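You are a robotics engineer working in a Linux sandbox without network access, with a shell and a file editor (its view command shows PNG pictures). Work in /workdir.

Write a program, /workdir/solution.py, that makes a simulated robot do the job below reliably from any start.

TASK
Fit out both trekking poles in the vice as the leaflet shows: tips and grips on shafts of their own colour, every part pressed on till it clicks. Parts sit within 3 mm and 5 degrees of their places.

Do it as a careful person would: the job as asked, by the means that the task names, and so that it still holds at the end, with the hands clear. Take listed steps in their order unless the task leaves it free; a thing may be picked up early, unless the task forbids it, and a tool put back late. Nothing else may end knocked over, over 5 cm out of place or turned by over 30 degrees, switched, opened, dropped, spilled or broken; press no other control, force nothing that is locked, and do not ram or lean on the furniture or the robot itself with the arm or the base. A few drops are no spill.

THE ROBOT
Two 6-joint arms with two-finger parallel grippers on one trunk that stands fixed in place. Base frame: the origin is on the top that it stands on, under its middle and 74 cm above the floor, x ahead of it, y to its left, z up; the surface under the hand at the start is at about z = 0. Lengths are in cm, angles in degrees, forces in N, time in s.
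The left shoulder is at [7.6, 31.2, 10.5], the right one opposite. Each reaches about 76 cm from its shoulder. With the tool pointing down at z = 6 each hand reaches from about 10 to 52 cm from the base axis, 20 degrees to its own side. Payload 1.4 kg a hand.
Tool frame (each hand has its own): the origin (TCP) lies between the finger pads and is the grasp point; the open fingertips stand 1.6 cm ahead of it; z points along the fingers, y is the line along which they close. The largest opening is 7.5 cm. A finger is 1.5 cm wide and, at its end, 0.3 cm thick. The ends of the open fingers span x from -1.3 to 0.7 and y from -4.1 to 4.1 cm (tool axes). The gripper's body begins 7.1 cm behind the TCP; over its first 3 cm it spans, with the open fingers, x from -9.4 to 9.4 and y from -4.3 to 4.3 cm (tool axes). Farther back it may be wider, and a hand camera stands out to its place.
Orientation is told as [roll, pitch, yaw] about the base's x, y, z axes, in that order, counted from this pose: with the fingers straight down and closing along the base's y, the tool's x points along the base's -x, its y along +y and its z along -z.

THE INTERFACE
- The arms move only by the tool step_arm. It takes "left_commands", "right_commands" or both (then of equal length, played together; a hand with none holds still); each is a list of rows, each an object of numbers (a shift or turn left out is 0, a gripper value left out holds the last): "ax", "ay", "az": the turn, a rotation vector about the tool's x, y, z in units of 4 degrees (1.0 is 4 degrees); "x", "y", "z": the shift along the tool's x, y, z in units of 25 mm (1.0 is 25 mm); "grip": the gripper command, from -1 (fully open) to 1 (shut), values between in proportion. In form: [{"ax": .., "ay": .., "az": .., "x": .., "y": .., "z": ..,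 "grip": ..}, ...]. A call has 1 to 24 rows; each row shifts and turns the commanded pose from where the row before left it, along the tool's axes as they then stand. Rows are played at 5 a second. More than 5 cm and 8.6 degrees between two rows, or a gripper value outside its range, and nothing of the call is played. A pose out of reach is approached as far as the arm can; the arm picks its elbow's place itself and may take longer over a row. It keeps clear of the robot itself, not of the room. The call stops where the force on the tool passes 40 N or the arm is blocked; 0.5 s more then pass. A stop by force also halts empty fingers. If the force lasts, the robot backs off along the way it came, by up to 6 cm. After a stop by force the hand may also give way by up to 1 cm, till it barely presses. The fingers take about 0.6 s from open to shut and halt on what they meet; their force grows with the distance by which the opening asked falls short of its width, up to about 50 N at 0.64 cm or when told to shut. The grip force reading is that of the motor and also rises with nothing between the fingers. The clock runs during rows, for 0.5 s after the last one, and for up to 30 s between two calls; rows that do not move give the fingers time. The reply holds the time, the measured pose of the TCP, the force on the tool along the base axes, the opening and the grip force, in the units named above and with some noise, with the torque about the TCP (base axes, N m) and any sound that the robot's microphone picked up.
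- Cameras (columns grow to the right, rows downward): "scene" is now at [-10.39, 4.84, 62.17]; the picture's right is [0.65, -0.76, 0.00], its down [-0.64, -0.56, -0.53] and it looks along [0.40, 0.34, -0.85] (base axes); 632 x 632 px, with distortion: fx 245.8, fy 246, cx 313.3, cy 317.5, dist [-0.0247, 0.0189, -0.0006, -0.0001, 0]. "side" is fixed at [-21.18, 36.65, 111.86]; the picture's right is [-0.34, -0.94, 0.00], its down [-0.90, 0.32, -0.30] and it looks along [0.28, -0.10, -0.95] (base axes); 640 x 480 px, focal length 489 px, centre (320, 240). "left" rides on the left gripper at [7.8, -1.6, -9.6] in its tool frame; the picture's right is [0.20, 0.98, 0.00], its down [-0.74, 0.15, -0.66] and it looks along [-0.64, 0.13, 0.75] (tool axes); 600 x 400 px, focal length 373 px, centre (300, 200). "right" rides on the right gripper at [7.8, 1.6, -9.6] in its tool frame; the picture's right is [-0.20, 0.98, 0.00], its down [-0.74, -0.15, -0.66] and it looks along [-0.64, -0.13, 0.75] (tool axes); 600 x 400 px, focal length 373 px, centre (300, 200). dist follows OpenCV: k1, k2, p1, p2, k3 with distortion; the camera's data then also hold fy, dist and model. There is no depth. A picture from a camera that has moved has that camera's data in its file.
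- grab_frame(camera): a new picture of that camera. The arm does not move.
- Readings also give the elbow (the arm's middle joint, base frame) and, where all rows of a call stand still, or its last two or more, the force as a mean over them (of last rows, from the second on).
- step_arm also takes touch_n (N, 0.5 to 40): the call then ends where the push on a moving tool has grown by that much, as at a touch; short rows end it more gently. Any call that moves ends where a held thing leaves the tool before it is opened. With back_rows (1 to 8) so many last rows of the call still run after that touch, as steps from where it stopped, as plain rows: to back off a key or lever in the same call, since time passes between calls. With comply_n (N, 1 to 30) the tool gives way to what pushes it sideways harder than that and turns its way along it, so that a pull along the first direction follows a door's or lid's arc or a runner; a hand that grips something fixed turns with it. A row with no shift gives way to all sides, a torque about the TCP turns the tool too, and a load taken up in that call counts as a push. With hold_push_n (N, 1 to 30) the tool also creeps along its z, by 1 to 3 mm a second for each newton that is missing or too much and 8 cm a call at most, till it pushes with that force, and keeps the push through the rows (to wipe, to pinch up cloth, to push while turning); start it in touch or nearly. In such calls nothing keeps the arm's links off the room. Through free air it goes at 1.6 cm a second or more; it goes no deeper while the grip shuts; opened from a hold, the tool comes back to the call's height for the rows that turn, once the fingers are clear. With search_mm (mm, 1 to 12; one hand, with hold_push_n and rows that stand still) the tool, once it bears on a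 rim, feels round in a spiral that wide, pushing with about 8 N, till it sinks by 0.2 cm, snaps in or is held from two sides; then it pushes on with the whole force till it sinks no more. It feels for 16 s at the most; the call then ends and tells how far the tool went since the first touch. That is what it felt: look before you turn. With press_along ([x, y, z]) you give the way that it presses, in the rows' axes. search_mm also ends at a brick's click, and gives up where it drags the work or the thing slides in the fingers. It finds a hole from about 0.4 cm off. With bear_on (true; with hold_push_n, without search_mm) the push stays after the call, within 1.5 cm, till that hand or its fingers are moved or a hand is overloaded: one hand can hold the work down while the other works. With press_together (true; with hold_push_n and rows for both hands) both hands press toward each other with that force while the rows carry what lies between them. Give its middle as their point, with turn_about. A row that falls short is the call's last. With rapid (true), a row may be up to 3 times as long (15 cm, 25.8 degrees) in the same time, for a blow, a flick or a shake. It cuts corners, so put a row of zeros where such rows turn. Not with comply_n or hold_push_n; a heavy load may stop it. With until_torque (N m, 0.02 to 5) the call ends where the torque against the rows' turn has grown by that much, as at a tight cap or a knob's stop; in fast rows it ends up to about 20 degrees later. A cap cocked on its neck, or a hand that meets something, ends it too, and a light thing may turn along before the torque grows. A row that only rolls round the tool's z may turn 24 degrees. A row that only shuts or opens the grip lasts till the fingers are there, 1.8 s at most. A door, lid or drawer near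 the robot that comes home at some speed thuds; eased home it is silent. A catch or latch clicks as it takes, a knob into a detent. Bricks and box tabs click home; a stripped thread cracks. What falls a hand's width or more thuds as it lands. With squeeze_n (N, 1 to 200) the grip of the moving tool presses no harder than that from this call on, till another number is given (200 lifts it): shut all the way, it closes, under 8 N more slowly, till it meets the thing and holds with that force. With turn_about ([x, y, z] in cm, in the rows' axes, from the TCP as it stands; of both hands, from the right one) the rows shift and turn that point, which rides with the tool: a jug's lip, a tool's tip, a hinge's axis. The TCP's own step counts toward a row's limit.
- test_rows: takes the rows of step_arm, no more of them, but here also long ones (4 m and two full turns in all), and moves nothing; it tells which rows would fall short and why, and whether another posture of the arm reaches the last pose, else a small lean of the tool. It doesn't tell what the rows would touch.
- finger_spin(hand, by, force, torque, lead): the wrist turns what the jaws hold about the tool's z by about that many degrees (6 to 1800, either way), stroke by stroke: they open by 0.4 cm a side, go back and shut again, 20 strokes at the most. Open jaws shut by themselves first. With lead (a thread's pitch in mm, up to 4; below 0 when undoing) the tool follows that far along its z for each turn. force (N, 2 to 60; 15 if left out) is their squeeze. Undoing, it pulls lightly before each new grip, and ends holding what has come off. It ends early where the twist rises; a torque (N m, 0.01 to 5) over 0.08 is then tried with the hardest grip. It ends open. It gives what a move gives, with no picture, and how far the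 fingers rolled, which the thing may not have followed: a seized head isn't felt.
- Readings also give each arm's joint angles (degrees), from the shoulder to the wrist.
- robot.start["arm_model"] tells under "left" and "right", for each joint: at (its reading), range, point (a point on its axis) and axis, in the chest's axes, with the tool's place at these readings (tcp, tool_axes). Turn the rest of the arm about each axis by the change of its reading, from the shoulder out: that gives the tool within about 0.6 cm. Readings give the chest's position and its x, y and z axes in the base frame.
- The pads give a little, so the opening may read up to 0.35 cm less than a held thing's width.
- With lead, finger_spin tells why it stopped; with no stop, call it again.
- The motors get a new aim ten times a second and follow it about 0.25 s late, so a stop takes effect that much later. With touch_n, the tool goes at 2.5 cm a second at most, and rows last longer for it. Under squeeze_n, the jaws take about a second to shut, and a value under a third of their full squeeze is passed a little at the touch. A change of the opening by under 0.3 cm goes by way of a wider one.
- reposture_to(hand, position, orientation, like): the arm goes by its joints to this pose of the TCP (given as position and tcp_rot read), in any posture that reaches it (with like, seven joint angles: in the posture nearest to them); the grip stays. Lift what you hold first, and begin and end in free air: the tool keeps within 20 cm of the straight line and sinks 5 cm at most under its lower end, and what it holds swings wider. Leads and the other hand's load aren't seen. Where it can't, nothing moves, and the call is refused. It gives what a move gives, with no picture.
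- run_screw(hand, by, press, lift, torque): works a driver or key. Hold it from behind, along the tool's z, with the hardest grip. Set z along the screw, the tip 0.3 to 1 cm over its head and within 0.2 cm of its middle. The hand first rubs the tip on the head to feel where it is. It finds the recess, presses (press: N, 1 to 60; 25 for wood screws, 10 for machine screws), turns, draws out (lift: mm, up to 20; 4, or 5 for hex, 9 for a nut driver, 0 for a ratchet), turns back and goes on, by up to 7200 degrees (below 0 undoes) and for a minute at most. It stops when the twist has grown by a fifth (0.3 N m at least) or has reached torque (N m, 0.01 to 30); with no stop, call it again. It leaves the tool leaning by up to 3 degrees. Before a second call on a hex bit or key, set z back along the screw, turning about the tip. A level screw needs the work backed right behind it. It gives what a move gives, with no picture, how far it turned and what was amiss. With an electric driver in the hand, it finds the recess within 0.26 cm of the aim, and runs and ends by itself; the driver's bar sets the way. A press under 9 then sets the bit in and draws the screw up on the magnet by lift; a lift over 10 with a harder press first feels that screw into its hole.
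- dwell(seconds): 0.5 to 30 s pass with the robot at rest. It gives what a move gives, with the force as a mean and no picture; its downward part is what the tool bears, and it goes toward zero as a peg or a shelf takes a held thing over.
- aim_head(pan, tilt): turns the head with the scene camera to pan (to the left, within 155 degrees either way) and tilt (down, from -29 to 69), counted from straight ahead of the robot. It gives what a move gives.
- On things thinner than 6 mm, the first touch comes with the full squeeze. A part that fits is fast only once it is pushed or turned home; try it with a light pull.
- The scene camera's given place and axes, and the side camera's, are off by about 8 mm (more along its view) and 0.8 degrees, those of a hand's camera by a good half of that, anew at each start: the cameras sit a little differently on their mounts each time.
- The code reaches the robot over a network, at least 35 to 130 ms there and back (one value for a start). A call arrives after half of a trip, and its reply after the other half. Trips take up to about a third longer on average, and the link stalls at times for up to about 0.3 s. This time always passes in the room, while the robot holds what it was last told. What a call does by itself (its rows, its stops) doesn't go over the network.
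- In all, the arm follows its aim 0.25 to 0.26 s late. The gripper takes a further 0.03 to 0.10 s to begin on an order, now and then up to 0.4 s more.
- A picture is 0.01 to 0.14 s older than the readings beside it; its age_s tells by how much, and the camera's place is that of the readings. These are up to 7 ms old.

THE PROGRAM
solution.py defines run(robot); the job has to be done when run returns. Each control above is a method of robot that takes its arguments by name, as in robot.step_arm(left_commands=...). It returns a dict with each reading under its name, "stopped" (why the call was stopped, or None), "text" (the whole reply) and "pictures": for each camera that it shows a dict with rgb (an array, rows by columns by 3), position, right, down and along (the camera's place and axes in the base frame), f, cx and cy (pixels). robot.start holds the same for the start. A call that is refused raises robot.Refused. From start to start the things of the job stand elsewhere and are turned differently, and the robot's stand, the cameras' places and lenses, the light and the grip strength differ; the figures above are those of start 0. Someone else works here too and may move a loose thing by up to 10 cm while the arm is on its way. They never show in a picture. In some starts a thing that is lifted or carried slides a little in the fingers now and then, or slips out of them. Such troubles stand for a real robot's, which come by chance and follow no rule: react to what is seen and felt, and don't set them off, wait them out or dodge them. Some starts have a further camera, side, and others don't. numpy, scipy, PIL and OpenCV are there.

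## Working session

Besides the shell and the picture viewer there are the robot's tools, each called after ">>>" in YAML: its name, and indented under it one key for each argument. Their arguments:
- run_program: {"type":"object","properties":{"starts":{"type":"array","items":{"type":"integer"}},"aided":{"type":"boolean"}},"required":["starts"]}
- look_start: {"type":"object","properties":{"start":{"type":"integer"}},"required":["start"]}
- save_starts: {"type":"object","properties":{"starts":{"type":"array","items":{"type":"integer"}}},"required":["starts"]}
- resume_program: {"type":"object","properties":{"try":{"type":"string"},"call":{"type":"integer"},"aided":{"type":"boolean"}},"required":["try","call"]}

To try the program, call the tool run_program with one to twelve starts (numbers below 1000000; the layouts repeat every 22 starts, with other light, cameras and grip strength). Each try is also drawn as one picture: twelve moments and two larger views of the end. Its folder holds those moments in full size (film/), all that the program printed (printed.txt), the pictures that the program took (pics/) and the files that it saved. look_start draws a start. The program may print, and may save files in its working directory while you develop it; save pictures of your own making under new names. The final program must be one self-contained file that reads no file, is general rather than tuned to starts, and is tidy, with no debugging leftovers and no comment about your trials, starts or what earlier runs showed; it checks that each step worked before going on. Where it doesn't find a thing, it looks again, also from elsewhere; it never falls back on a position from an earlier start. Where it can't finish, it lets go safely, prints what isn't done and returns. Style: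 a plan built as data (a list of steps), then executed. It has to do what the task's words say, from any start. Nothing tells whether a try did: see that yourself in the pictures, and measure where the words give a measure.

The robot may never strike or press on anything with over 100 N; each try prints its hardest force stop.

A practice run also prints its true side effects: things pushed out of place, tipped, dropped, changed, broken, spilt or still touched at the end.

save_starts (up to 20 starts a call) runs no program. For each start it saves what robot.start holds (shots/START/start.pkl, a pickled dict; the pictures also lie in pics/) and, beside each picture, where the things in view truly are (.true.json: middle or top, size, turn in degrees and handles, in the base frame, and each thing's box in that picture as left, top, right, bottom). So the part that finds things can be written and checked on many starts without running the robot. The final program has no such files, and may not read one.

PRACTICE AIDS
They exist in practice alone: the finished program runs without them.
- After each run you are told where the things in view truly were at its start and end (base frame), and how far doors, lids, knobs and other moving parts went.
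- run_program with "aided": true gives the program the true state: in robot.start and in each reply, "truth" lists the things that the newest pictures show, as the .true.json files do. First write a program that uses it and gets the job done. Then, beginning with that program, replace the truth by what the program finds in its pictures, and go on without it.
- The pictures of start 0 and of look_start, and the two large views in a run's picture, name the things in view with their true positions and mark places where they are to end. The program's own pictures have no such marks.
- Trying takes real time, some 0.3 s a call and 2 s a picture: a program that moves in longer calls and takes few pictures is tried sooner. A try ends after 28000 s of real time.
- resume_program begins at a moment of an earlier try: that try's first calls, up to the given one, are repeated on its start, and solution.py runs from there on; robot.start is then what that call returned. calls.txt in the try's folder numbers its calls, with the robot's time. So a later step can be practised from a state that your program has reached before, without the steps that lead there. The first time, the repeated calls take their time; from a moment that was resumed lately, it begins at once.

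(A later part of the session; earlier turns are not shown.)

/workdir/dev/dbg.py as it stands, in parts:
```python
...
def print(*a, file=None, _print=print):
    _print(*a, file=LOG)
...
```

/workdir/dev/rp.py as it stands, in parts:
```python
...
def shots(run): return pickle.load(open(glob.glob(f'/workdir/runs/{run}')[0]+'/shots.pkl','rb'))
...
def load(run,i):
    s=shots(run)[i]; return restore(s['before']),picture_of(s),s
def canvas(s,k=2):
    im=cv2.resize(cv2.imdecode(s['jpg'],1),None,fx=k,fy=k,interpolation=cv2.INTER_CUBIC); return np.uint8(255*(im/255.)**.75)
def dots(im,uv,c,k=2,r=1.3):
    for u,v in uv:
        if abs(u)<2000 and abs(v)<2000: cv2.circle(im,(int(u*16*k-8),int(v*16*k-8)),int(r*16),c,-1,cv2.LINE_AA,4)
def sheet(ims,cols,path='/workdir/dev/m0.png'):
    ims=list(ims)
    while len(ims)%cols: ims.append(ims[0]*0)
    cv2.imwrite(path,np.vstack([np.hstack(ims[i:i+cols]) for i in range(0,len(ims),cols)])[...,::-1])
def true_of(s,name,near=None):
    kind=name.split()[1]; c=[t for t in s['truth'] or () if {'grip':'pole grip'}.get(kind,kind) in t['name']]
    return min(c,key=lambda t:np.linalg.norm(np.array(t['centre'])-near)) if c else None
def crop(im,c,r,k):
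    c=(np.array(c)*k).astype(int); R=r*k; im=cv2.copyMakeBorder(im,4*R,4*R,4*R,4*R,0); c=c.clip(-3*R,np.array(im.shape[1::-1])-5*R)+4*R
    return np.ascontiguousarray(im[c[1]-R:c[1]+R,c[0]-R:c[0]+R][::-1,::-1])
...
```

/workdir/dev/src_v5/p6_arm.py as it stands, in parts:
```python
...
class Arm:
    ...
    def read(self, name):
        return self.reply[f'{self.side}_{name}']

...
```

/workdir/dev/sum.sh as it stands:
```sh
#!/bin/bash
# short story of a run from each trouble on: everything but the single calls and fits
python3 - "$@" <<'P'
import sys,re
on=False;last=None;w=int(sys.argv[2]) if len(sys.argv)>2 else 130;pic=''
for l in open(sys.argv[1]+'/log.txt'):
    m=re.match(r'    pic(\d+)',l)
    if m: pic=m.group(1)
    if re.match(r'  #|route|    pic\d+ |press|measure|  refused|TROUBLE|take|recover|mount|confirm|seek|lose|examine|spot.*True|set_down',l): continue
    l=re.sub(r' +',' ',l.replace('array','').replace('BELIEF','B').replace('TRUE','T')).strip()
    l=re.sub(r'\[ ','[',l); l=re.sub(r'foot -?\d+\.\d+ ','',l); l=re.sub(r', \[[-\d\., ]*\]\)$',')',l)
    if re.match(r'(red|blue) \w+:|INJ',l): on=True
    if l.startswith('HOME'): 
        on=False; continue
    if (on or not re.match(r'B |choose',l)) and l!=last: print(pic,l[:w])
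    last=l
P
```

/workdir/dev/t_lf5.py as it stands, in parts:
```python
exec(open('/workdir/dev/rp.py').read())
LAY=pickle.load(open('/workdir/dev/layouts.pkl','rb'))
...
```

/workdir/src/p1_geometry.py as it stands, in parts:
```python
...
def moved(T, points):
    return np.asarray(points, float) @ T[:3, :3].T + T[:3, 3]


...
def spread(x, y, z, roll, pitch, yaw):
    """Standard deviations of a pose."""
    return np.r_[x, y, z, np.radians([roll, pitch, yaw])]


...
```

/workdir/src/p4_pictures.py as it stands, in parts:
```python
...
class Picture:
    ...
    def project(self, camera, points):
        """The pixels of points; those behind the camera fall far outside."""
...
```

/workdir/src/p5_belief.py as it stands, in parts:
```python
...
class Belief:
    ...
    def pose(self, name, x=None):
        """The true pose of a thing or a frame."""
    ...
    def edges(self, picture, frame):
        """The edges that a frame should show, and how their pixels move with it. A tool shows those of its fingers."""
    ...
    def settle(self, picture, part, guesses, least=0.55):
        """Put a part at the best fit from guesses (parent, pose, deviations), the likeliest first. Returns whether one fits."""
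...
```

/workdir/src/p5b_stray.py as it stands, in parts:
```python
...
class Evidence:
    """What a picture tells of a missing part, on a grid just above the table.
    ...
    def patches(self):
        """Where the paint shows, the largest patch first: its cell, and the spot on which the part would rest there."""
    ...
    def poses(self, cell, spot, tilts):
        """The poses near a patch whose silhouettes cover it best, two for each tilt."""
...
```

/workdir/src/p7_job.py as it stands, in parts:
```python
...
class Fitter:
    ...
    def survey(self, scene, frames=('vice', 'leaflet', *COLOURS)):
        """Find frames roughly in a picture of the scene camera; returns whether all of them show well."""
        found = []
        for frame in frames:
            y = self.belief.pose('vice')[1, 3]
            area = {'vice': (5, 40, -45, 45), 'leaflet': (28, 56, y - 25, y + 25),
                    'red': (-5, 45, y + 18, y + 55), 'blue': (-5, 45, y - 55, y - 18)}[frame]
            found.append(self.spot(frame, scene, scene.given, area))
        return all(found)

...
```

```bash
cd /workdir && cat src/p1_geometry.py src/p2_solids.py src/p4_pictures.py
```

```text
"""Fits out the two trekking poles in the vice.

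The readings of the arms are too coarse for a press fit, so each picture of a hand camera is matched
against a solid model of the bench. A Kalman filter keeps what the pictures tell: the errors of the
arms, where the vice and the boards stand, and how a part sits in the fingers. A part that has slipped
out, or that cannot be fitted as it is held, is stood up on the table and taken anew.

Lengths are in cm and angles in degrees; rotation vectors are in radians.
"""
import contextlib
import functools
import heapq
import itertools
import math
from dataclasses import dataclass

import cv2
import numpy as np
from scipy.spatial import ConvexHull, cKDTree


class Trouble(Exception):
    """A step has not worked."""


# ---------------------------------------------------------------- poses, as 4 x 4 matrices

DOWN = np.diag([-1.0, 1.0, -1.0, 1.0])
UP = np.array([0.0, 0.0, 1.0])


def shift(x=0.0, y=0.0, z=0.0):
    T = np.eye(4)
    T[:3, 3] = x, y, z
    return T


def turn(axis, angle):
    i, j = {'x': (1, 2), 'y': (2, 0), 'z': (0, 1)}[axis]
    T = np.eye(4)
    T[i, i] = T[j, j] = math.cos(math.radians(angle))
    T[j, i] = math.sin(math.radians(angle))
    T[i, j] = -T[j, i]
    return T


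def standing(x, y, yaw):
    return shift(x, y) @ turn('z', yaw)


def pointing(position, yaw, lean):
    """A tool pose with the fingers down, their tips leaning out toward yaw."""
    return shift(*position) @ turn('z', yaw) @ turn('y', -lean) @ DOWN


def inverse(T):
    U = np.eye(4)
    U[:3, :3] = T[:3, :3].T
    U[:3, 3] = -T[:3, 3] @ T[:3, :3]
    return U


def nudge(T, step):
    """T, shifted by step[:3] and turned about its own origin by step[3:]."""
    U = np.eye(4)
    U[:3, :3] = cv2.Rodrigues(np.array(step[3:], float))[0] @ T[:3, :3]
    U[:3, 3] = T[:3, 3] + step[:3]
    return U


def between(A, B):
    """The step that nudges A onto B."""
    R = B[:3, :3] @ A[:3, :3].T
    axis = np.array([R[2, 1] - R[1, 2], R[0, 2] - R[2, 0], R[1, 0] - R[0, 1]])
    size = math.sqrt(axis @ axis) + 1e-15
    return np.concatenate([B[:3, 3] - A[:3, 3], axis * math.atan2(size, np.trace(R) - 1) / size])


def apart(A, B):
    """The distance and the angle between two poses."""
    step = between(A, B)
    return np.linalg.norm(step[:3]), math.degrees(np.linalg.norm(step[3:]))


def moved(T, points):
    return np.asarray(points, float) @ T[:3, :3].T + T[:3, 3]


def unit(v):
    return v / (np.linalg.norm(v, axis=-1, keepdims=True) + 1e-12)


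def bearing(v):
    return math.degrees(math.atan2(v[1], v[0]))


def wrapped(angle):
    return (angle + 180) % 360 - 180


def respun(T, yaw):
    """T, spun about its own z so that its y lies across the bearing yaw."""
    return T @ turn('z', bearing(turn('z', yaw)[:3, 1] @ T[:3, :3]) - 90)


def tilt_of(T, yaw):
    """How far the z of T is tilted from upright toward the bearing yaw."""
    return math.degrees(math.atan2(T[:3, 2] @ turn('z', yaw)[:3, 0], T[2, 2]))


def grid(*axes):
    return np.array(list(itertools.product(*axes)), float)


def spread(x, y, z, roll, pitch, yaw):
    """Standard deviations of a pose."""
    return np.r_[x, y, z, np.radians([roll, pitch, yaw])]


# ---------------------------------------------------------------- the arm's joints

class Linkage:
    """The nominal kinematics of one arm."""

    LIMITS = np.array([[-148, 173], [-88, 118], [2, 175], [-88, 88], [2, 178], [-118, 118]], float)
    HOME = np.array([0, 25, 72.5, 82.5, 90, 0], float)
    SHOULDER, UPPER, FORE, DROP, HAND = (2.0, 0, 10.5), 26.4, (24.5, 0, 6.0), 7.4, (4.4, 0, 16.63)

    def __init__(self, side):
        self.sign = 1 if side == 'left' else -1
        self.base = np.array([6.0, 30.0 * self.sign, 0.0])

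    def links(self, q):
        """The frames of the column, the upper arm, the forearm, the wrist and the tool."""
        column = shift(*self.base) @ turn('z', -self.sign * q[0])
        upper = column @ shift(*self.SHOULDER) @ turn('y', q[1])
        fore = upper @ shift(z=self.UPPER) @ turn('y', q[2] - 90)
        wrist = fore @ shift(*self.FORE) @ turn('y', q[3] - 90)
        hand = wrist @ shift(z=-self.DROP) @ turn('x', self.sign * (q[4] - 90)) @ turn('z', self.sign * q[5])
        return [column, upper, fore, wrist, hand @ DOWN @ shift(*self.HAND)]

    def joints(self, T):
        """The joint angles for a tool pose, or None where the arm is too short."""
        wrist = moved(T, np.negative(self.HAND)) - self.base
        swing = bearing(wrist)
        M = turn('z', -swing) @ T @ DOWN
        pitch = math.atan2(M[0, 2], M[2, 2])
        out = math.hypot(wrist[0], wrist[1]) - self.SHOULDER[0] + self.DROP * math.sin(pitch)
        high = wrist[2] - self.SHOULDER[2] + self.DROP * math.cos(pitch)
        span = math.hypot(out, high)
        cos = (self.UPPER ** 2 + span ** 2 - np.dot(self.FORE, self.FORE)) / (2 * self.UPPER * span)
        if abs(cos) > 1:
            return None
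        upper = math.atan2(out, high) - math.acos(cos)
        fore = math.atan2(out - self.UPPER * math.sin(upper), high - self.UPPER * math.cos(upper))
        fore += math.atan2(self.FORE[2], self.FORE[0])
        wag = math.asin(np.clip(-M[1, 2], -1, 1))
        return np.degrees([-self.sign * math.radians(swing), upper, fore - upper, pitch + math.pi - fore,
                           math.pi / 2 + self.sign * wag, self.sign * math.atan2(M[1, 0], M[1, 1])])

    def leeway(self, q):
        """How far the joints are from their ends."""
        return -99 if q is None else min((q - self.LIMITS[:, 0]).min(), (self.LIMITS[:, 1] - q).min())

    def play(self, q, errors):
        """How far the real joints are from their readings: errors[:6] are offsets, errors[6:9] tell the sag."""
        upper, fore, wrist = np.radians(np.cumsum(q[1:4] - (0, 90, 90)))
        moments = [0.3 * self.UPPER * math.sin(upper), 0.2 * (self.FORE[0] * math.cos(fore) + self.FORE[2] * math.sin(fore)),
                   -1.67 * math.sin(wrist)]
        return errors[:6] + np.array([0, *errors[6:9] * np.cumsum(moments[::-1])[::-1], 0, 0])

    def stand(self, errors):
        """How the readings as a whole are askew: errors[9:11] tilt them, errors[11:] shift them."""
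        return shift(*self.base + errors[11:]) @ turn('x', errors[9]) @ turn('y', errors[10]) @ shift(*-self.base)

    def bent(self, q, errors):
        """The real pose of the tool."""
        return self.stand(errors) @ self.links(q + self.play(q, errors))[-1]


# ---------------------------------------------------------------- solids

PAINTS = {'table': (228, 196, 146), 'board': (138, 93, 60), 'vice': (107, 113, 117), 'paper': (240, 225, 200),
          'red': (200, 42, 30), 'blue': (42, 82, 145), 'steel': (225, 212, 190), 'black': (42, 40, 37),
          'grey': (92, 90, 84), 'robot': (80, 71, 60), 'hollow': (20, 19, 17)}
PAINT = {name: i for i, name in enumerate(PAINTS)}
RGB = np.array(list(PAINTS.values()), float)


class Turned:
    """A solid of revolution about z, from knots (radius, height[, paint of the band that follows])."""

    def __init__(self, paint, *knots):
        self.knots = np.array([k[:2] for k in knots], float)
        self.coat, self.paint = paint, np.array([PAINT[k[2] if len(k) > 2 else paint] for k in knots[:-1]])
        step = np.diff(self.knots, axis=0)
        self.length = np.hypot(*step.T)
        self.normal = np.c_[step[:, 1], -step[:, 0]] / self.length[:, None]
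        self.top = self.knots[:, 1].max()
        self.middle = np.array([0, 0, self.top / 2])
        self.bound = np.hypot(self.knots[:, 0], self.knots[:, 1] - self.top / 2).max()
        rings = np.concatenate([np.linspace(a, b, math.ceil(n / 1.2), endpoint=False)
                                for a, b, n in zip(self.knots, self.knots[1:], self.length)])
        self.cloud = np.array([(r * math.cos(a), r * math.sin(a), z)
                               for r, z in rings for a in np.arange(0, 2 * math.pi, 1 / max(r, 0.7))])

    def resting(self, spot, yaw, tilt):
        """The pose tilted toward yaw in which the solid rests on a spot, with its middle right above."""
        T = turn('z', yaw) @ turn('y', tilt) @ shift(*-self.middle)
        lowest = ((self.knots[:, 1] - self.top / 2) * T[2, 2] - self.knots[:, 0] * abs(T[2, 0])).min()
        return shift(*spot - lowest * UP) @ T

    def width(self, height):
        """The greatest width within a finger's breadth of a height."""
        return 2 * np.hypot(*self.cloud[np.abs(self.cloud[:, 2] - height) < 1.3, :2].T).max()

    def hit(self, eye, rays):
        """Distance, paint and normal where rays from the eye first meet the solid."""
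        (r0, z0), (dr, dz) = self.knots[:-1].T, np.diff(self.knots, axis=0).T
        flat = np.abs(dz) < 1e-4
        slope = dr / np.where(flat, 1, dz)
        at_eye, rate = r0 + slope * (eye[2] - z0), slope * rays[:, 2:]
        a = (rays[:, :2] ** 2).sum(1)[:, None] - rate ** 2
        b = (rays[:, :2] @ eye[:2])[:, None] - at_eye * rate
        c = eye[:2] @ eye[:2] - at_eye ** 2
        with np.errstate(invalid='ignore', divide='ignore'):
            t = np.where(flat, (z0 - eye[2]) / rays[:, 2:], (-b - np.sign(dz) * np.sqrt(b * b - a * c)) / a)
            r = np.hypot(eye[0] + t * rays[:, :1], eye[1] + t * rays[:, 1:2])
            share = np.where(flat, (r - r0) / dr, (eye[2] + t * rays[:, 2:] - z0) / dz)
            t = np.where((share >= 0) & (share <= 1) & (t > 0), t, np.inf)
        band, t = t.argmin(1), t.min(1)
        out = unit(eye[:2] + np.where(np.isfinite(t), t, 0)[:, None] * rays[:, :2])
        return t, self.paint[band], np.c_[out * self.normal[band, :1], self.normal[band, 1]]

    def edges(self, eye, gap):
        """Points and tangents of the outline, the creases and the borders of paints, as the eye sees them."""
        away, facing = math.hypot(eye[0], eye[1]) + 1e-9, math.atan2(eye[1], eye[0])
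        with np.errstate(invalid='ignore', divide='ignore'):
            cos = (self.normal * (self.knots[:-1] - [0, eye[2]])).sum(1) / (self.normal[:, 0] * away)
        found = []
        for i in np.flatnonzero(np.abs(cos) < 1):
            n = max(1, round(self.length[i] / gap))
            found += [(i + (k + 0.5) / n, facing + sign * math.acos(cos[i]), 1) for k in range(n) for sign in (-1, 1)]
        for i in range(1, len(self.knots) - 1):
            (r, z), below, above = self.knots[i], self.normal[i - 1], self.normal[i]
            n = max(8, round(2 * math.pi * r / gap))
            angles = 2 * math.pi * (np.arange(n) + 0.5) / n
            view = np.c_[away * np.cos(angles) - r, np.full(n, eye[2] - z)]
            lower, upper = view @ below > 0, view @ above > 0
            seen = (lower != upper) & (below[0] * above[1] > below[1] * above[0])
            if self.paint[i] != self.paint[i - 1] or below @ above < 0.3:
                seen |= lower & upper
            found += [(i, facing + angle, 0) for angle in angles[seen]]
        place, angle, upright = np.array(found).T
        i = place.astype(int)
        step = self.knots[i + 1] - self.knots[i]
        r, z = (self.knots[i] + (place - i)[:, None] * step).T
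        c, s = np.cos(angle), np.sin(angle)
        along = np.where(upright[:, None], np.c_[step[:, 0] * c, step[:, 0] * s, step[:, 1]], np.c_[-s, c, 0 * c])
        return np.c_[r * c, r * s, z], unit(along)


class Block:
    """A convex solid, from its corners."""

    def __init__(self, paint, corners):
        self.corners, self.paint = np.array(corners, float), PAINT[paint]
        hull = ConvexHull(self.corners)
        self.planes = hull.equations
        self.faces = np.unique(self.planes.round(5), axis=0)
        low, high = self.corners.min(0), self.corners.max(0)
        self.middle = (low + high) / 2
        self.bound = np.linalg.norm(self.corners - self.middle, axis=1).max()
        self.ridges = [(*self.corners[np.delete(hull.simplices[f], j)], f, g)
                       for f, near in enumerate(hull.neighbors) for j, g in enumerate(near)
                       if f < g and self.planes[f, :3] @ self.planes[g, :3] < 0.99999]
        cloud = grid(*(np.linspace(a, b, math.ceil((b - a) / 2) + 1) for a, b in zip(low, high)))
        outer = np.any([self.gap(cloud + step) > 0.3 for step in 2 * np.r_[np.eye(3), -np.eye(3)[:2]]], 0)
        self.cloud = cloud[(self.gap(cloud) < 0.3) & outer]

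    def gap(self, points):
        """How far points lie outside, at least."""
        return (self.faces[:, :3] @ points.T + self.faces[:, 3:]).max(0)

    def hit(self, eye, rays):
        rate = rays @ self.planes[:, :3].T
        t = -(self.planes[:, :3] @ eye + self.planes[:, 3]) / np.where(rate == 0, 1e-12, rate)
        enter = np.where(rate < 0, t, -np.inf)
        near, far = enter.max(1), np.where(rate >= 0, t, np.inf).min(1)
        return (np.where((near < far) & (near > 0), near, np.inf), np.full(len(rays), self.paint),
                self.planes[enter.argmax(1), :3])

    def edges(self, eye, gap):
        front = self.planes[:, :3] @ eye + self.planes[:, 3] > 0
        points, along = [], []
        for a, b, f, g in self.ridges:
            if front[f] != front[g] or (front[f] and self.planes[f, :3] @ self.planes[g, :3] < 0.3):
                n = max(1, round(np.linalg.norm(b - a) / gap / 2))
                points.append(a + np.outer((np.arange(n) + 0.5) / n, b - a))
                along.append(np.tile(unit(b - a), (n, 1)))
        return np.concatenate(points), np.concatenate(along)


def box(paint, xs, ys, zs):
    return Block(paint, grid(xs, ys, zs))


# ---------------------------------------------------------------- pictures

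TONE = np.array([[0.3, 0.3, 0.3], [0.71, 0.0, -0.71], [0.41, -0.82, 0.41]], np.float32)
# How bright a round part (first row) and what lies behind it may be: the hand shades neither, the one or the other.
LIGHTS = np.array([[1.0, 0.4, 1.15], [1.0, 0.8, 0.5]])


def tone(rgb):
    """Log brightness and two log colour ratios; differences of these do not depend on the light."""
    return np.log(np.asarray(rgb, np.float32) + 14) @ TONE.T


def sample(image, uv):
    where = (uv - 0.5).astype(np.float32).reshape(len(uv), -1, 2)
    return cv2.remap(image, where, None, cv2.INTER_LINEAR, borderMode=cv2.BORDER_REPLICATE).reshape(*uv.shape[:-1], -1)


def likeness(step, wants):
    """1 where a step of tone is one of those wanted, 0 where there is none or another."""
    best, whole = 0, (step * step).sum(-1)
    for want in np.moveaxis(np.float32(wants), -2, 0):
        size = np.maximum((want * want).sum(-1), 0.03)
        gain = (step * want).sum(-1) / size
        across = np.maximum(whole - gain * gain * size, 0) / (size * np.maximum(gain, 0.6) ** 2 + 0.02)
        best = np.maximum(best, np.clip(gain / 0.6, 0, 1) * np.clip(1 - 1.6 * across, 0, 1))
    return best


def keep(table, rows):
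    return {key: column[rows] for key, column in table.items()}


def cast(solids, eye, rays):
    """What rays meet among solids [(shape, pose)] and the table: distance, index, paint and shaded colour.

    They pass through what is right at the eye, which is the camera's own housing.
    """
    depth = np.where(rays[:, 2] < -1e-3, -eye[2] / np.minimum(rays[:, 2], -1e-3), 1e4)
    who, paint, rise = np.full(len(rays), -1), np.zeros(len(rays), int), np.ones(len(rays))
    for index, (shape, T) in enumerate(solids):
        to = moved(T, shape.middle) - eye
        near = np.flatnonzero(to @ to - (rays @ to) ** 2 < shape.bound ** 2)
        if len(near):
            t, paints, normals = shape.hit(moved(inverse(T), eye), rays[near] @ T[:3, :3])
            first = (t < depth[near]) & (t > 3)
            near = near[first]
            depth[near], who[near], paint[near], rise[near] = t[first], index, paints[first], normals[first] @ T[2, :3]
    return depth, who, paint, RGB[paint] * (0.75 + 0.25 * rise[:, None])


class Picture:
    """A picture with its lens. Poses of cameras have x to the right, y down and z along the view."""

    def __init__(self, reply, name):
        shot, self.camera = reply['pictures'][name], f'{name} camera'
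        self.rgb = cv2.GaussianBlur(shot['rgb'].astype(np.float32), (0, 0), 0.6)
        self.tones, self.blurred = tone(self.rgb), {}
        self.size = np.array(self.rgb.shape[1::-1])
        self.focal, self.centre = np.array([shot['f'], shot.get('fy', shot['f'])]), np.array([shot['cx'], shot['cy']])
        self.distortion = shot.get('dist', np.zeros(5))
        self.given = shift(*shot['position'])
        u, _, vt = np.linalg.svd(np.c_[shot['right'], shot['down'], shot['along']])
        self.given[:3, :3] = u @ vt

    def project(self, camera, points):
        """The pixels of points; those behind the camera fall far outside."""
        X = moved(inverse(camera), points)
        x, y = np.moveaxis(X[..., :2] / np.maximum(X[..., 2:], 1e-3), -1, 0)
        k1, k2, p1, p2, k3 = self.distortion
        r2 = np.minimum(x * x + y * y, 4)
        gain = 1 + r2 * (k1 + r2 * (k2 + r2 * k3))
        x, y = x * gain + 2 * p1 * x * y + p2 * (r2 + 2 * x * x), y * gain + p1 * (r2 + 2 * y * y) + 2 * p2 * x * y
        return np.stack([x, y], -1) * self.focal + self.centre

    def shows(self, uv, border=3):
        return ((uv > border) & (uv < self.size - border)).all(-1)

    def rays(self, camera, uv):
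        return unit(np.c_[(uv - self.centre) / self.focal, np.ones(len(uv))]) @ camera[:3, :3].T

    def covered(self, camera, solids):
        """A mask of the pixels that show any of some solids."""
        who = cast(solids, camera[:3, 3], self.rays(camera, grid(*(np.arange(2, n, 4) for n in self.size))))[1]
        return cv2.resize(np.uint8(who >= 0).reshape(self.size // 4).T, tuple(self.size)) > 0

    def flow(self, camera, points):
        """How the pixels of points move as these shift and turn about the camera."""
        X = moved(inverse(camera), points)
        J = np.zeros((len(points), 2, 3))
        J[:, 0, 0] = J[:, 1, 1] = 1
        J[:, :, 2] = -X[:, :2] / X[:, 2:]
        J = J * (self.focal / X[:, 2:])[..., None] @ camera[:3, :3].T
        return np.concatenate([J, np.cross((points - camera[:3, 3])[:, None], J)], -1)

    def outline(self, camera, solids, wanted, spacing=4.0):
        """The edges of the wanted solids that should show, each with its step of tone in the three lights."""
        eye, found = camera[:3, 3], [(np.zeros(0, int), np.zeros((0, 3)), np.zeros((0, 3)))]
        for index in wanted:
            shape, T = solids[index]
            gap = spacing * max(np.linalg.norm(moved(T, shape.middle) - eye), 8) / self.focal[0]
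            points, along = shape.edges(moved(inverse(T), eye), gap)
            found.append((np.full(len(points), index), moved(T, points), along @ T[:3, :3].T))
        e = dict(zip(('who', 'point', 'along'), map(np.concatenate, zip(*found))))
        e['uv'] = self.project(camera, e['point'])
        e = keep(e, self.shows(e['uv']))
        e['normal'] = unit(self.project(camera, e['point'] + 0.01 * e['along']) - e['uv'])[:, ::-1] * [1, -1]
        distance = np.linalg.norm(e['point'] - eye, axis=1)
        seen = (cast(solids, eye, unit(e['point'] - eye))[0] > distance - 0.25) & (distance > 8)
        own, tones, paints = np.zeros(len(seen), bool), [], []
        for side in (-1.3, 1.3):
            depth, who, paint, colour = cast(solids, eye, self.rays(camera, e['uv'] + side * e['normal']))
            mine = who == e['who']
            own |= mine
            seen &= (depth > distance - np.where(mine, 1.2, 0.3)) | (who < 0)
            seen &= mine | (paint != PAINT['robot'])
            tones.append(tone(colour[:, None] * np.where(mine[:, None], *LIGHTS[:, None])[..., None]))
            paints.append(paint)
        e['want'] = tones[1] - tones[0]
        flat = np.array([isinstance(solids[index][0], Block) for index in e['who']], bool)
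        e['want'][flat] = e['want'][flat, :1]
        return keep(e, seen & own & (paints[0] != paints[1]) & (np.linalg.norm(e['want'][:, 0], axis=1) > 0.16))

    def shading(self, camera, solids, index):
        """How well light and dark within the outline of a solid go with its form, from -1 to 1."""
        (shape, T), eye = solids[index], camera[:3, 3]
        uv = self.project(camera, moved(T, shape.cloud))
        uv = grid(*(np.linspace(low, high, 32) for low, high in zip(uv.min(0), uv.max(0))))
        rays = self.rays(camera, uv)
        inside = np.uint8((cast(solids, eye, rays)[1] == index) & self.shows(uv)).reshape(32, 32)
        inside = np.flatnonzero(cv2.erode(inside, np.ones((5, 5), np.uint8), borderValue=0))
        if len(inside) < 40:
            return 0
        _, paint, normal = shape.hit(moved(inverse(T), eye), rays[inside] @ T[:3, :3])
        wanted = tone(RGB[paint])[:, 0] + (normal @ T[:3, :3].T * (0.25 * UP - 0.2 * rays[inside])).sum(1)
        seen = sample(self.tones, uv[inside, None])[:, 0, 0]
        return unit(wanted - wanted.mean()) @ unit(seen - seen.mean())

    def agreement(self, edges, uv, blur):
        """How well the edges would match, were they at uv (candidates by edges by 2)."""
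        if blur not in self.blurred:
            self.blurred[blur] = cv2.GaussianBlur(self.tones, (0, 0), blur)
        image, off = self.blurred[blur], edges['normal'] * (1.3 * blur + 0.7)
        return likeness(sample(image, uv + off) - sample(image, uv - off), 0.8 * edges['want']).mean(1)

    def locate(self, edges, reach):
        """The offset of each edge along its normal, and how well it matches there."""
        s = np.arange(-2 * reach - 8, 2 * reach + 9) / 2
        at = edges['uv'][:, None] + s[:, None] * edges['normal'][:, None]
        aside = 0.8 * edges['normal'][:, None, ::-1] * [1, -1]
        rgb = (sample(self.rgb, at + aside) + sample(self.rgb, at - aside)) / 2
        tones, step, s = tone(rgb), rgb[:, 8:] - rgb[:, :-8], s[4:-4]
        slope = ((rgb[:, 5:-3] - rgb[:, 3:-5]) * unit(step)).sum(-1)
        crisp = np.clip(slope / (0.22 * np.linalg.norm(step, axis=-1) + 1), 0, 1)
        match = crisp * likeness(tones[:, 8:] - tones[:, :-8], edges['want'][:, None]) * (np.abs(s) <= reach + 0.5)
        match[:, 1:-1] *= (slope[:, 1:-1] >= slope[:, :-2]) & (slope[:, 1:-1] > slope[:, 2:])
        rows, best = np.arange(len(match)), (match * np.exp(-0.5 * (s / reach) ** 2)).argmax(1).clip(1, len(s) - 2)
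        a, b, c = (slope[rows, best + k] for k in (-1, 0, 1))
        return s[best] + np.clip((a - c) / np.minimum(a - 2 * b + c, -1e-6), -1, 1) / 4, match[rows, best]


# ---------------------------------------------------------------- finding things from afar, by their colours

SHADES = {'table': (0, 0, 0), 'board': (-0.62, 0.18, 0.05), 'vice': (-0.5, -0.35, 0.04), 'red': (-0.66, 0.6, 0.44),
          'blue': (-0.58, -0.92, 0.04), 'paper': (0.2, -0.19, 0.03), 'dark': (-1.15, -0.27, 0.05)}
CELL = 0.5


def shade_maps(tones, table):
    """For each shade a map of where it shows. The shades count from the table's tone, the mode of `table`."""
    wood = table[(table[:, 1] > 0.12) & (table[:, 2] < 0)]
    mode = np.median(wood if len(wood) > 20 else table, 0)
    for _ in range(4):
        near = table[np.linalg.norm((table - mode) * [0.5, 1, 1], axis=1) < 0.09]
        mode = near.mean(0) if len(near) else mode
    off = np.stack([(((tones - mode - np.float32(s)) * np.float32([0.45, 1, 1])) ** 2).sum(-1) for s in SHADES.values()])
    nearest = off.argmin(0)
    return {name: np.float32((nearest == i) & (off[i] < (0.45 if name in COLOURS else 0.17) ** 2))
            for i, name in enumerate(SHADES)}


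def stencil(frame, kinds):
    """How a frame with these kinds of parts looks from afar: [(shade, height, points on that level, weight)]."""
    if frame == 'vice':
        along = np.arange(-16, 17, 2)
        return [('vice', 3, grid((-1.8, 1.8), along), 1.5), ('table', 0, grid((7,), along), 0.5),
                ('red', 3.6, grid((0,), (13.5, 4.5)), 0.5), ('blue', 3.6, grid((0,), (-13.5, -4.5)), 0.5)]
    if frame == 'leaflet':
        across, face = np.arange(-20, 21, 2.5), lambda z, ys: grid((-9.6 + 0.55 * z,), ys)
        return ([('paper', z, face(z, across), 0.4) for z in (1, 4, 8, 13, 19, 25)]
                + [(shade, z, face(z, (-y, y)), 0.3) for z in (1, 4, 8) for shade, y in (('paper', 20.2), ('table', 22.2))]
                + [('table', 0, grid((-11,), across), 1.0)])
    rim = np.r_[grid((-8.7, 8.7), np.arange(-5.7, 6, 1.9)), grid(np.arange(-7, 8, 2), (-5.7, 5.7))]
    marks = {'tip': [(frame, 2.5)], 'basket': [('dark', 2)], 'foot': [], 'cap': [('dark', 2)],
             'grip': [(frame, z) for z in (3, 6, 9, 12)]}
    return ([('board', 1, rim, 2.0), ('board', 1, grid((-4.5, 1.5), (-4, 0, 4)), 0.5), ('table', 0.5, rim * (1.22, 1.32), 1.5)]
            + [(shade, z, peg_place(frame, kind)[None, :2, 3], 0.25) for kind in kinds for shade, z in marks[kind]])


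def find(picture, camera, layers, area, yaws, screens):
    """Where in the area (x0, x1, y0, y1) a stencil fits best: x, y, yaw and a score from 0 to 1.

    What is hidden by the screens, a list of solids, speaks neither for a place nor against it.
    """
    pad = math.ceil(max(np.hypot(*points.T).max() for _, _, points, _ in layers) / CELL) + 1
    xs, ys = (np.arange(round(a / CELL) - pad, round(b / CELL) + pad) * CELL for a, b in (area[:2], area[2:]))
    plane = np.stack(np.meshgrid(xs, ys, [0.0], indexing='ij'), -1)[:, :, 0]
    top = picture.project(camera, grid(np.arange(0, 36, 1.5), np.arange(-70, 70, 1.5), (0,)))
    top = top[picture.shows(top)]
    if len(top) < 20:
        return 0, 0, 0, 0
    shades = shade_maps(picture.tones, sample(picture.tones, top[:, None])[:, 0])
    hidden, levels = picture.covered(camera, screens), []
    for shade, z, _, _ in layers:
        uv = np.float32(picture.project(camera, plane + z * UP).clip(-9, 999) - 0.5)
        level = cv2.remap(np.where(hidden, np.float32(0.55), shades[shade]), uv, None, cv2.INTER_LINEAR, borderValue=0.3)
        levels.append(cv2.GaussianBlur(level, (0, 0), 0.9))
    n, m, best = len(xs) - 2 * pad, len(ys) - 2 * pad, (-np.inf,)
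    for yaw in yaws:
        score = 0
        for level, (_, _, points, weight) in zip(levels, layers):
            cells = np.rint(points @ turn('z', yaw)[:2, :2].T / CELL).astype(int) + pad
            score = score + weight * np.log(0.2 + 0.8 * sum(level[i:i + n, j:j + m] for i, j in cells) / len(cells))
        i, j = np.unravel_index(score.argmax(), score.shape)
        best = max(best, (score[i, j], xs[i + pad], ys[j + pad], yaw))
    return (*best[1:], math.exp(best[0] / sum(layer[3] for layer in layers)))
```

```bash
cd /workdir && export OMP_NUM_THREADS=1; dev/sum.sh runs/023_start45 120 | head -60; cat dev/ld.py; cat dev/t_stray.py | head -40
```

```text
 DROPS {'red tip': 4, 'blue tip': 0, 'blue foot': 4, 'red cap': 2}
11 INJECTED DROP at row 0
11 red tip: it has slipped out of the fingers
13 B red tip [17.79 -4.16 9.84] tilt 36.2 T ([16.9, -1.5, 9.9], 39)
13 choose red tip right lean -0 hold 2.9 twist 83
20 red tip: a pose is out of reach
24 B red tip [17.12 -1.54 9.92] tilt 38.7 T ([16.9, -1.5, 9.9], 39)
24 choose red tip right lean 35 hold 2.6 twist -4
29 B red tip [16.93 -1.5 12.97] tilt 38.8 T ([16.9, -1.3, 12.9], 39)
34 B red tip [15.88 -3.59 9.26] tilt 0.5 T ([16.0, -3.5, 9.4], 1)
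35 choose blue tip right lean -0 hold 2.9 twist -91
39 INJECTED DROP at row 1
39 blue tip: it has slipped out of the fingers
40 next [23.65 -44.07 0. ] 0
42 patches [([23.79, -43.96, 1. ])]
44 next [23.79 -43.96 1. ] 1
46 patches []
46 next [23.79 -43.96 1. ] 2
48 patches [([23.64, -44.07, 1. ])]
48 next [5.4 -40.79 -0. ] 0
50 patches []
50 overview
51 patches []
51 next [39.4 -47.27 0. ] 0
53 patches []
53 next [11.15 -37.04 -0. ] 0
55 patches [([24.39, -44.83, 1. ])]
55 next [21.16 -71.28 -0. ] 0
57 patches []
57 next [26.14 -16.78 0. ] 0
59 patches []
59 next [-3.85 -34.55 -0. ] 0
61 patches []
61 next [-4.36 -26.3 -0. ] 0
63 patches []
63 next [7.14 -17.79 -0. ] 0
65 patches []
65 next [-1.1 -37.79 -0. ] 0
67 patches []
67 next [33.9 -46.03 0. ] 0
69 patches []
69 next [45.42 -74.27 -0. ] 0
71 patches []
71 next [11.14 -29.04 -0. ] 0
73 patches [([24.56, -45.33, 1. ])]
73 next [-0.86 -28.29 -0. ] 0
75 patches []
75 next [1.39 -20.29 -0. ] 0
77 patches []
77 next [-7.84 -67.3 -0. ] 0
79 patches []
79 next [10.64 -22.04 -0. ] 0
81 patches []
81 next [-3.58 -83.05 -0. ] 0
83 patches []
83 next [-7.86 -30.55 -0. ] 0
85 patches []
85 next [57.92 -83.02 0. ] 0
85 next [1.87 11.96 0. ] 0
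87 patches []
import glob,pickle,sys,time,os
for f in sorted(glob.glob('/workdir/src/p*.py')): exec(compile(open(f).read(),f,'exec'))
np.set_printoptions(precision=2,suppress=True,linewidth=200)
def reading_of(r,h):
    a=r[h+'_tcp_rot']; return shift(*r[h+'_position'])@turn('z',a[2])@turn('y',a[1])@turn('x',a[0])@DOWN
exec(open('/workdir/dev/fake.py').read())
rng=np.random.default_rng(int(sys.argv[1])); out=[]
t0=time.time()
while time.time()-t0<500:
    n=int(rng.integers(22)); R=Fake(n); f=R.f=Fitter(R); B=f.belief
    for k in('vice','red','blue','leaflet'): B.attach(k,'base',standing(*LAY[n][k]),np.zeros(6))
    for arm in f.arms:
        cloud=arm.obstacles(); poses=[standing(*arm.linkage.base[:2],yaw*arm.linkage.sign)@pointing((19,0,22),0,15) for yaw in (55,40,25,10,0)]
        arm.q=arm.resting=max(map(arm.linkage.joints,poses),key=lambda q:min(4,*arm.room(q,cloud)[::2]))
    k=int(rng.integers(10)); part=PARTS[k]
    for p in PARTS[:k]:
        c,kind=p.split(); B.things[p].frame,B.things[p].at='vice',shift(0,STUBS[c,KINDS[kind].stub],KINDS[kind].seat)
    src=B.pose(part)[:3,3]; stub=f.stub(part); th=B.things[part]; th.frame='lost'; sol=B.solids(); spec=KINDS[part.split()[1]]
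    blocks=[(s,T) for s,T in sol.values() if isinstance(s,Block)]+[(a.body.socket,shift()) for a in f.arms]+[(a.body.plate,shift()) for a in f.arms]; tree=cKDTree(np.concatenate([moved(T,s.cloud) for s,T in sol.values() if not isinstance(s,Block)]+[moved(shift(*a.linkage.base),a.body.column.cloud) for a in f.arms]))
    while True:
        spot=src+(stub-src)*rng.random()**2+rng.normal(0,6,3); spot[2]=0
        for c in COLOURS:
            if (abs(moved(inverse(B.pose(c)),spot))[:2]<(9,6)).all(): spot[2]=1
        tilt=rng.choice([t for t in spec.rests if t not in (25,155,150)]); T=th.shape.resting(spot+0.02*UP,rng.uniform(0,360),tilt); pts=moved(T,th.shape.cloud)
        if spot[0]>-7 and abs(spot[1]-LAY[n]['vice'][1])<60 and min(s.gap(moved(inverse(U),pts)).min() for s,U in blocks)>0 and tree.query(pts)[0].min()>0.5: break
    B.attach('part','base',T,np.zeros(6)); th.frame,th.at='part',shift()
    res='NONE'; P=[Planner(a,part) for a in f.arms]; t1=time.time()
    for aim in range(4):
        if any(True for p in P for m in p.moves(aim)): res=f'aim{aim}'; break
    else:
        if any(next(p.shoves(),None) for p in P): res='shove'
    print(res,part.split()[1],tilt,n,part.split()[0],spot.round(1),'%.0f'%bearing(T[:3,2]),'%.0fs'%(time.time()-t1),flush=True)
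```

```bash
cd /workdir && export OMP_NUM_THREADS=1; cat > dev/t_x.py <<'E'
exec(open('/workdir/dev/rp.py').read())
run='023_start45'
S=shots(run)
ims=[]
for i,s in enumerate(S[:60]):
    if 'lost' in s and s['camera']!='scene camera' and i in (41,42,44,45,46,47,48):
        B,pic,s=load(run,i); part=s['lost']; shape=B.things[part].shape
        ev=Evidence(B,pic,shape); t=true_of(s,part,np.array([23,-44,4]))
        print(i,'true',t and (t['centre'],t['tilt']),[p for _,p in ev.patches()])
        for tilts in ((0,78,97),(0,18,78,97)):
            B,pic,s=load(run,i)
            guesses=[('base',pose,spread(0.3,0.3,0.2,5,5,5)) for cell,spot in ev.patches() for pose in ev.poses(cell,spot,tilts)]
            ok=B.settle(pic,part,guesses,0.65)
            if ok:
                T=B.pose(part); print('   ',tilts,ok,moved(T,shape.middle),math.degrees(math.acos(T[2,2])))
            else: print('   ',tilts,ok,[ (moved(g[1],shape.middle).round(1),round(math.degrees(math.acos(g[1][2,2])))) for g in guesses])
        im=canvas(s)
        if ok: dots(im,B.edges(pic,'part')['uv'],(0,255,0))
        ims.append(crop(im,pic.project(B.pose(pic.camera),np.array([23.6,-44,4.])),110,2))
sheet(ims,3)
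E
python3 dev/t_x.py
```

```text
42 true ([22.5, -43.3, 4.7], 22) [array([ 23.79, -43.96,   1.  ])]
    (0, 78, 97) True [ 25.08 -46.07   1.79] 98.30510612095384
    (0, 18, 78, 97) True [ 22.49 -43.19   4.73] 21.578665566775328
46 true ([22.5, -43.3, 4.7], 22) []
    (0, 78, 97) False []
    (0, 18, 78, 97) False []
48 true ([22.5, -43.3, 4.7], 22) [array([ 23.64, -44.07,   1.  ])]
    (0, 78, 97) False []
    (0, 18, 78, 97) True [ 22.45 -43.33   4.72] 22.084779797905764
```

```bash
cd /workdir && export OMP_NUM_THREADS=1; dev/sum.sh runs/023_start58 120 | head -70; cat dev/t_lf5.py; cat dev/t_tight2.py; cat dev/fake.py
```

```text
 DROPS {'red tip': 4, 'blue tip': 2, 'red foot': 2}
12 INJECTED DROP at row 0
12 red tip: it has slipped out of the fingers
14 B red tip [16.14 -13.69 10.65] tilt 7.8 T ([16.4, -13.2, 10.7], 8)
14 choose red tip right lean 0 hold 3.0 twist -43
18 B red tip [15.97 -13.56 10.49] tilt 8.1 T ([16.4, -13.2, 10.5], 8)
18 B red tip [15.7 -13.9 9.39] tilt 0.7 T ([16.0, -13.6, 9.4], 2)
19 choose blue tip right lean -0 hold 2.9 twist -42
20 choose blue tip right lean 5 hold 2.9 twist -112
24 B blue tip [3.58 -54.95 7.61] tilt 0.5 T ([3.5, -54.6, 7.7], 0)
24 INJECTED DROP at row 11
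24 blue tip: it has slipped out of the fingers
24 next [14.88 -45.33 0. ] 0
26 patches [([26.1 , -51.03, 1.13])]
26 next [26.1 -51.03 1.13] 1
28 patches [([26.58, -51.4 , 1.45])]
30 next [26.1 -51.03 1.13] 2
32 patches [([26.56, -51.11, 1.32])]
33 B blue tip [26.55 -51.21 1.8 ] tilt 100.2 T ([27.4, -51.5, 0.8], 96)
33 shove blue tip
34 blue tip: no hand could get at it
34 next [25.19 -54.46 0. ] 0
34 next [21.75 -53.83 0. ] 0
34 next [22.04 -60.08 0. ] 0
34 next [22.46 -48.58 0. ] 0
34 overview
34 next [16.5 -54.62 0. ] 0
34 next [26.82 -64.04 0. ] 0
34 next [17.82 -63.36 0. ] 0
34 next [24.43 -44.06 0. ] 0
34 next [15.72 -49.62 0. ] 0
34 next [31.34 -66.26 0. ] 0
34 next [22.11 -68.58 0. ] 0
34 next [15.79 -59.87 0. ] 0
34 next [25.14 -38.31 0. ] 0
34 next [8.21 -48.18 0. ] 0
34 next [35.6 -68.23 0. ] 0
34 next [14.61 -69.63 0. ] 0
34 next [27.64 -72.79 0. ] 0
34 next [28.55 -60.78 0. ] 0
34 next [25.96 -49.05 0. ] 0
34 next [19.91 -75.85 0. ] 0
34 next [41.11 -68.94 0. ] 0
34 next [26.1 -33.3 0. ] 0
34 next [8.61 -69.18 0. ] 0
34 next [3.98 -50.71 0. ] 0
34 next [33.91 -75.74 0. ] 0
34 next [7.67 -42.93 0. ] 0
34 next [21.9 -40.83 0. ] 0
34 next [26.19 -80.3 0. ] 0
34 next [12.17 -76.9 0. ] 0
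34 next [35.58 -64.48 0. ] 0
34 next [21.33 -65.08 0. ] 0
34 next [42.41 -75.68 0. ] 0
34 next [11.23 -51.41 0. ] 0
34 next [-1.07 -45. 0. ] 0
34 next [27.06 -28.04 0. ] 0
34 next [1.36 -68.73 0. ] 0
34 next [28.64 -38.53 0. ] 0
34 next [47.36 -69.14 0. ] 0
34 next [13.08 -65.14 0. ] 0
34 next [18.21 -83.36 0. ] 0
34 next [34.71 -82.49 0. ] 0
34 next [2.76 -55.22 0. ] 0
34 next [27.86 -69.29 0. ] 0
34 next [4.67 -76.96 0. ] 0
34 next [-8.03 -50.05 0. ] 0
34 next [-7.92 -65.3 0. ] 0
34 next [-0.61 -39.49 -0. ] 0
34 next [22.09 -31.83 0. ] 0
exec(open('/workdir/dev/rp.py').read())
LAY=pickle.load(open('/workdir/dev/layouts.pkl','rb'))
def sheet_shape(): return Block('paper',[(x+d,y,z) for x,z in ((-9.65,0),(5,26.5)) for d in (0,.3) for y in(-21,21)])
ims=[]
for run,idx in eval(sys.argv[1]):
  for i in idx:
    B,pic,s=load(run,i); B.things['leaflet stand'].shape=sheet_shape(); L=LAY[int(run.split('start')[1])%22]
    T0=B.pose('leaflet'); t0=time.time(); ok=B.fit(pic,'leaflet'); e=B.edges(pic,'leaflet')
    true=inverse(standing(*L['vice']))@standing(*L['leaflet']); err=lambda T:(lambda D:np.r_[D[:2,3],bearing(D[:3,0])])(inverse(true)@inverse(B.pose('vice'))@T)
    print(run,i,len(e['uv']),ok,err(T0),'>',err(B.pose('leaflet')),'%.1fs'%(time.time()-t0))
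    im=canvas(s,1)
    if len(e['uv']):
        off,q=pic.locate(e,2); g=(q>.3)&(abs(off)<1.8); dots(im,e['uv'][g],(0,255,0),1); dots(im,e['uv'][~g],(255,0,0),1)
    ims.append(cv2.resize(np.ascontiguousarray(im[::-1,::-1]),(450,300)))
sheet(ims[:9],3)
exec(open('/workdir/dev/rp.py').read())
for run,i,part in (('019_start15',34,'blue tip'),('018_start25',41,'blue tip'),('018_start25',48,'blue tip'),('018_start25',61,'blue tip'),('019_start20',31,'red tip')):
    B,pic,s=load(run,i); print(run,i,end=' ')
    for arm in B.arms.values():
        if arm.reach(B.pose(part)[:3,3])>55: continue
        P=Planner(arm,part)
        for aim in range(4):
            m=sorted(P.moves(aim),key=lambda m:m[0])
            if m: t=next(m[0][2]); print(arm.side,aim,'cost %.0f'%m[0][0],'hold %.1f'%m[0][1][2,3],np.array(t[2]),arm.room(t[1][1],P.around_source,t[2][1]),end=' | '); break
    print()
# kinematic stand-in for the robot: no pictures, the belief is told the layout
exec(open('/workdir/dev/ld.py').read())
from scipy.spatial.transform import Rotation
LAY=pickle.load(open('/workdir/dev/layouts.pkl','rb')); FAR=np.array([[99,99,99.]])
class Fake:
    class Refused(Exception): pass
    def __init__(s,n):
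        s.start=pickle.load(open(f'/workdir/shots/{n}/start.pkl','rb')); s.r=dict(s.start); s.tests=0; s.refused=0; s.worst=9; s.calls=0; s.tops=[]
    def poses(s,kw):
        h='left' if 'left_commands' in kw else 'right'; T=reading_of(s.r,h); out=[]; w=s.r[h+'_gripper_width']
        for row in kw[h+'_commands']:
            T=T@nudge(shift(),np.array([row.get(k,0) for k in('x','y','z','ax','ay','az')])*spread(2.5,2.5,2.5,4,4,4)); out.append(T)
            if 'grip' in row: w=3.75*(1-row['grip']) or {'tip':1.6,'basket':5,'foot':2.5,'grip':3.1,'cap':3.5}[s.kind]
        return h,out,w
    def step_arm(s,**kw):
        h,P,w=s.poses(kw); T=P[-1]; a=Rotation.from_matrix((T@DOWN)[:3,:3]).as_euler('xyz',degrees=True); s.calls+=1; arm=s.f.belief.arms[h]
        for U in P[::2]: s.worst=min(s.worst,arm.room(arm.linkage.joints(U),FAR)[1])
        s.r=dict(s.r,stopped=None,heard='snap' if 'touch_n' in kw else None,**{h+'_position':T[:3,3],h+'_tcp_rot':a,h+'_gripper_width':w}); return s.r
    def test_rows(s,**kw):
        h,P,w=s.poses(kw); arm=s.f.belief.arms[h]; s.tests+=1
        bad=any(arm.linkage.leeway(arm.linkage.joints(T))<0 or arm.room(arm.linkage.joints(T),FAR)[1]<0.8 for T in P[-4:]); s.refused+=bad
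        return {'text':'short' if bad else 'ok'}
```

```bash
cd /workdir && export OMP_NUM_THREADS=1; cat > dev/t_x.py <<'E'
exec(open('/workdir/dev/rp.py').read())
ims=[]
for run,i in (('023_start58',28),('023_start58',33)):
    B,pic,s=load(run,i); ims.append(np.ascontiguousarray(canvas(s,1.5)[::-1,::-1]) if 0 else cv2.resize(cv2.imdecode(s['jpg'],1),None,fx=1.5,fy=1.5)[::-1,::-1])
sheet(ims,2)
print([t for t in s['truth'] if 'leaflet' in t['name']])
E
python3 dev/t_x.py
```

```text
[{'name': 'leaflet', 'centre': [42.3, -37.6, 13.3], 'size': [42.0, 19.3, 26.5], 'yaw': -106.0, 'tilt': 0, 'foot_top_z': [0.0, 26.5]}]
```

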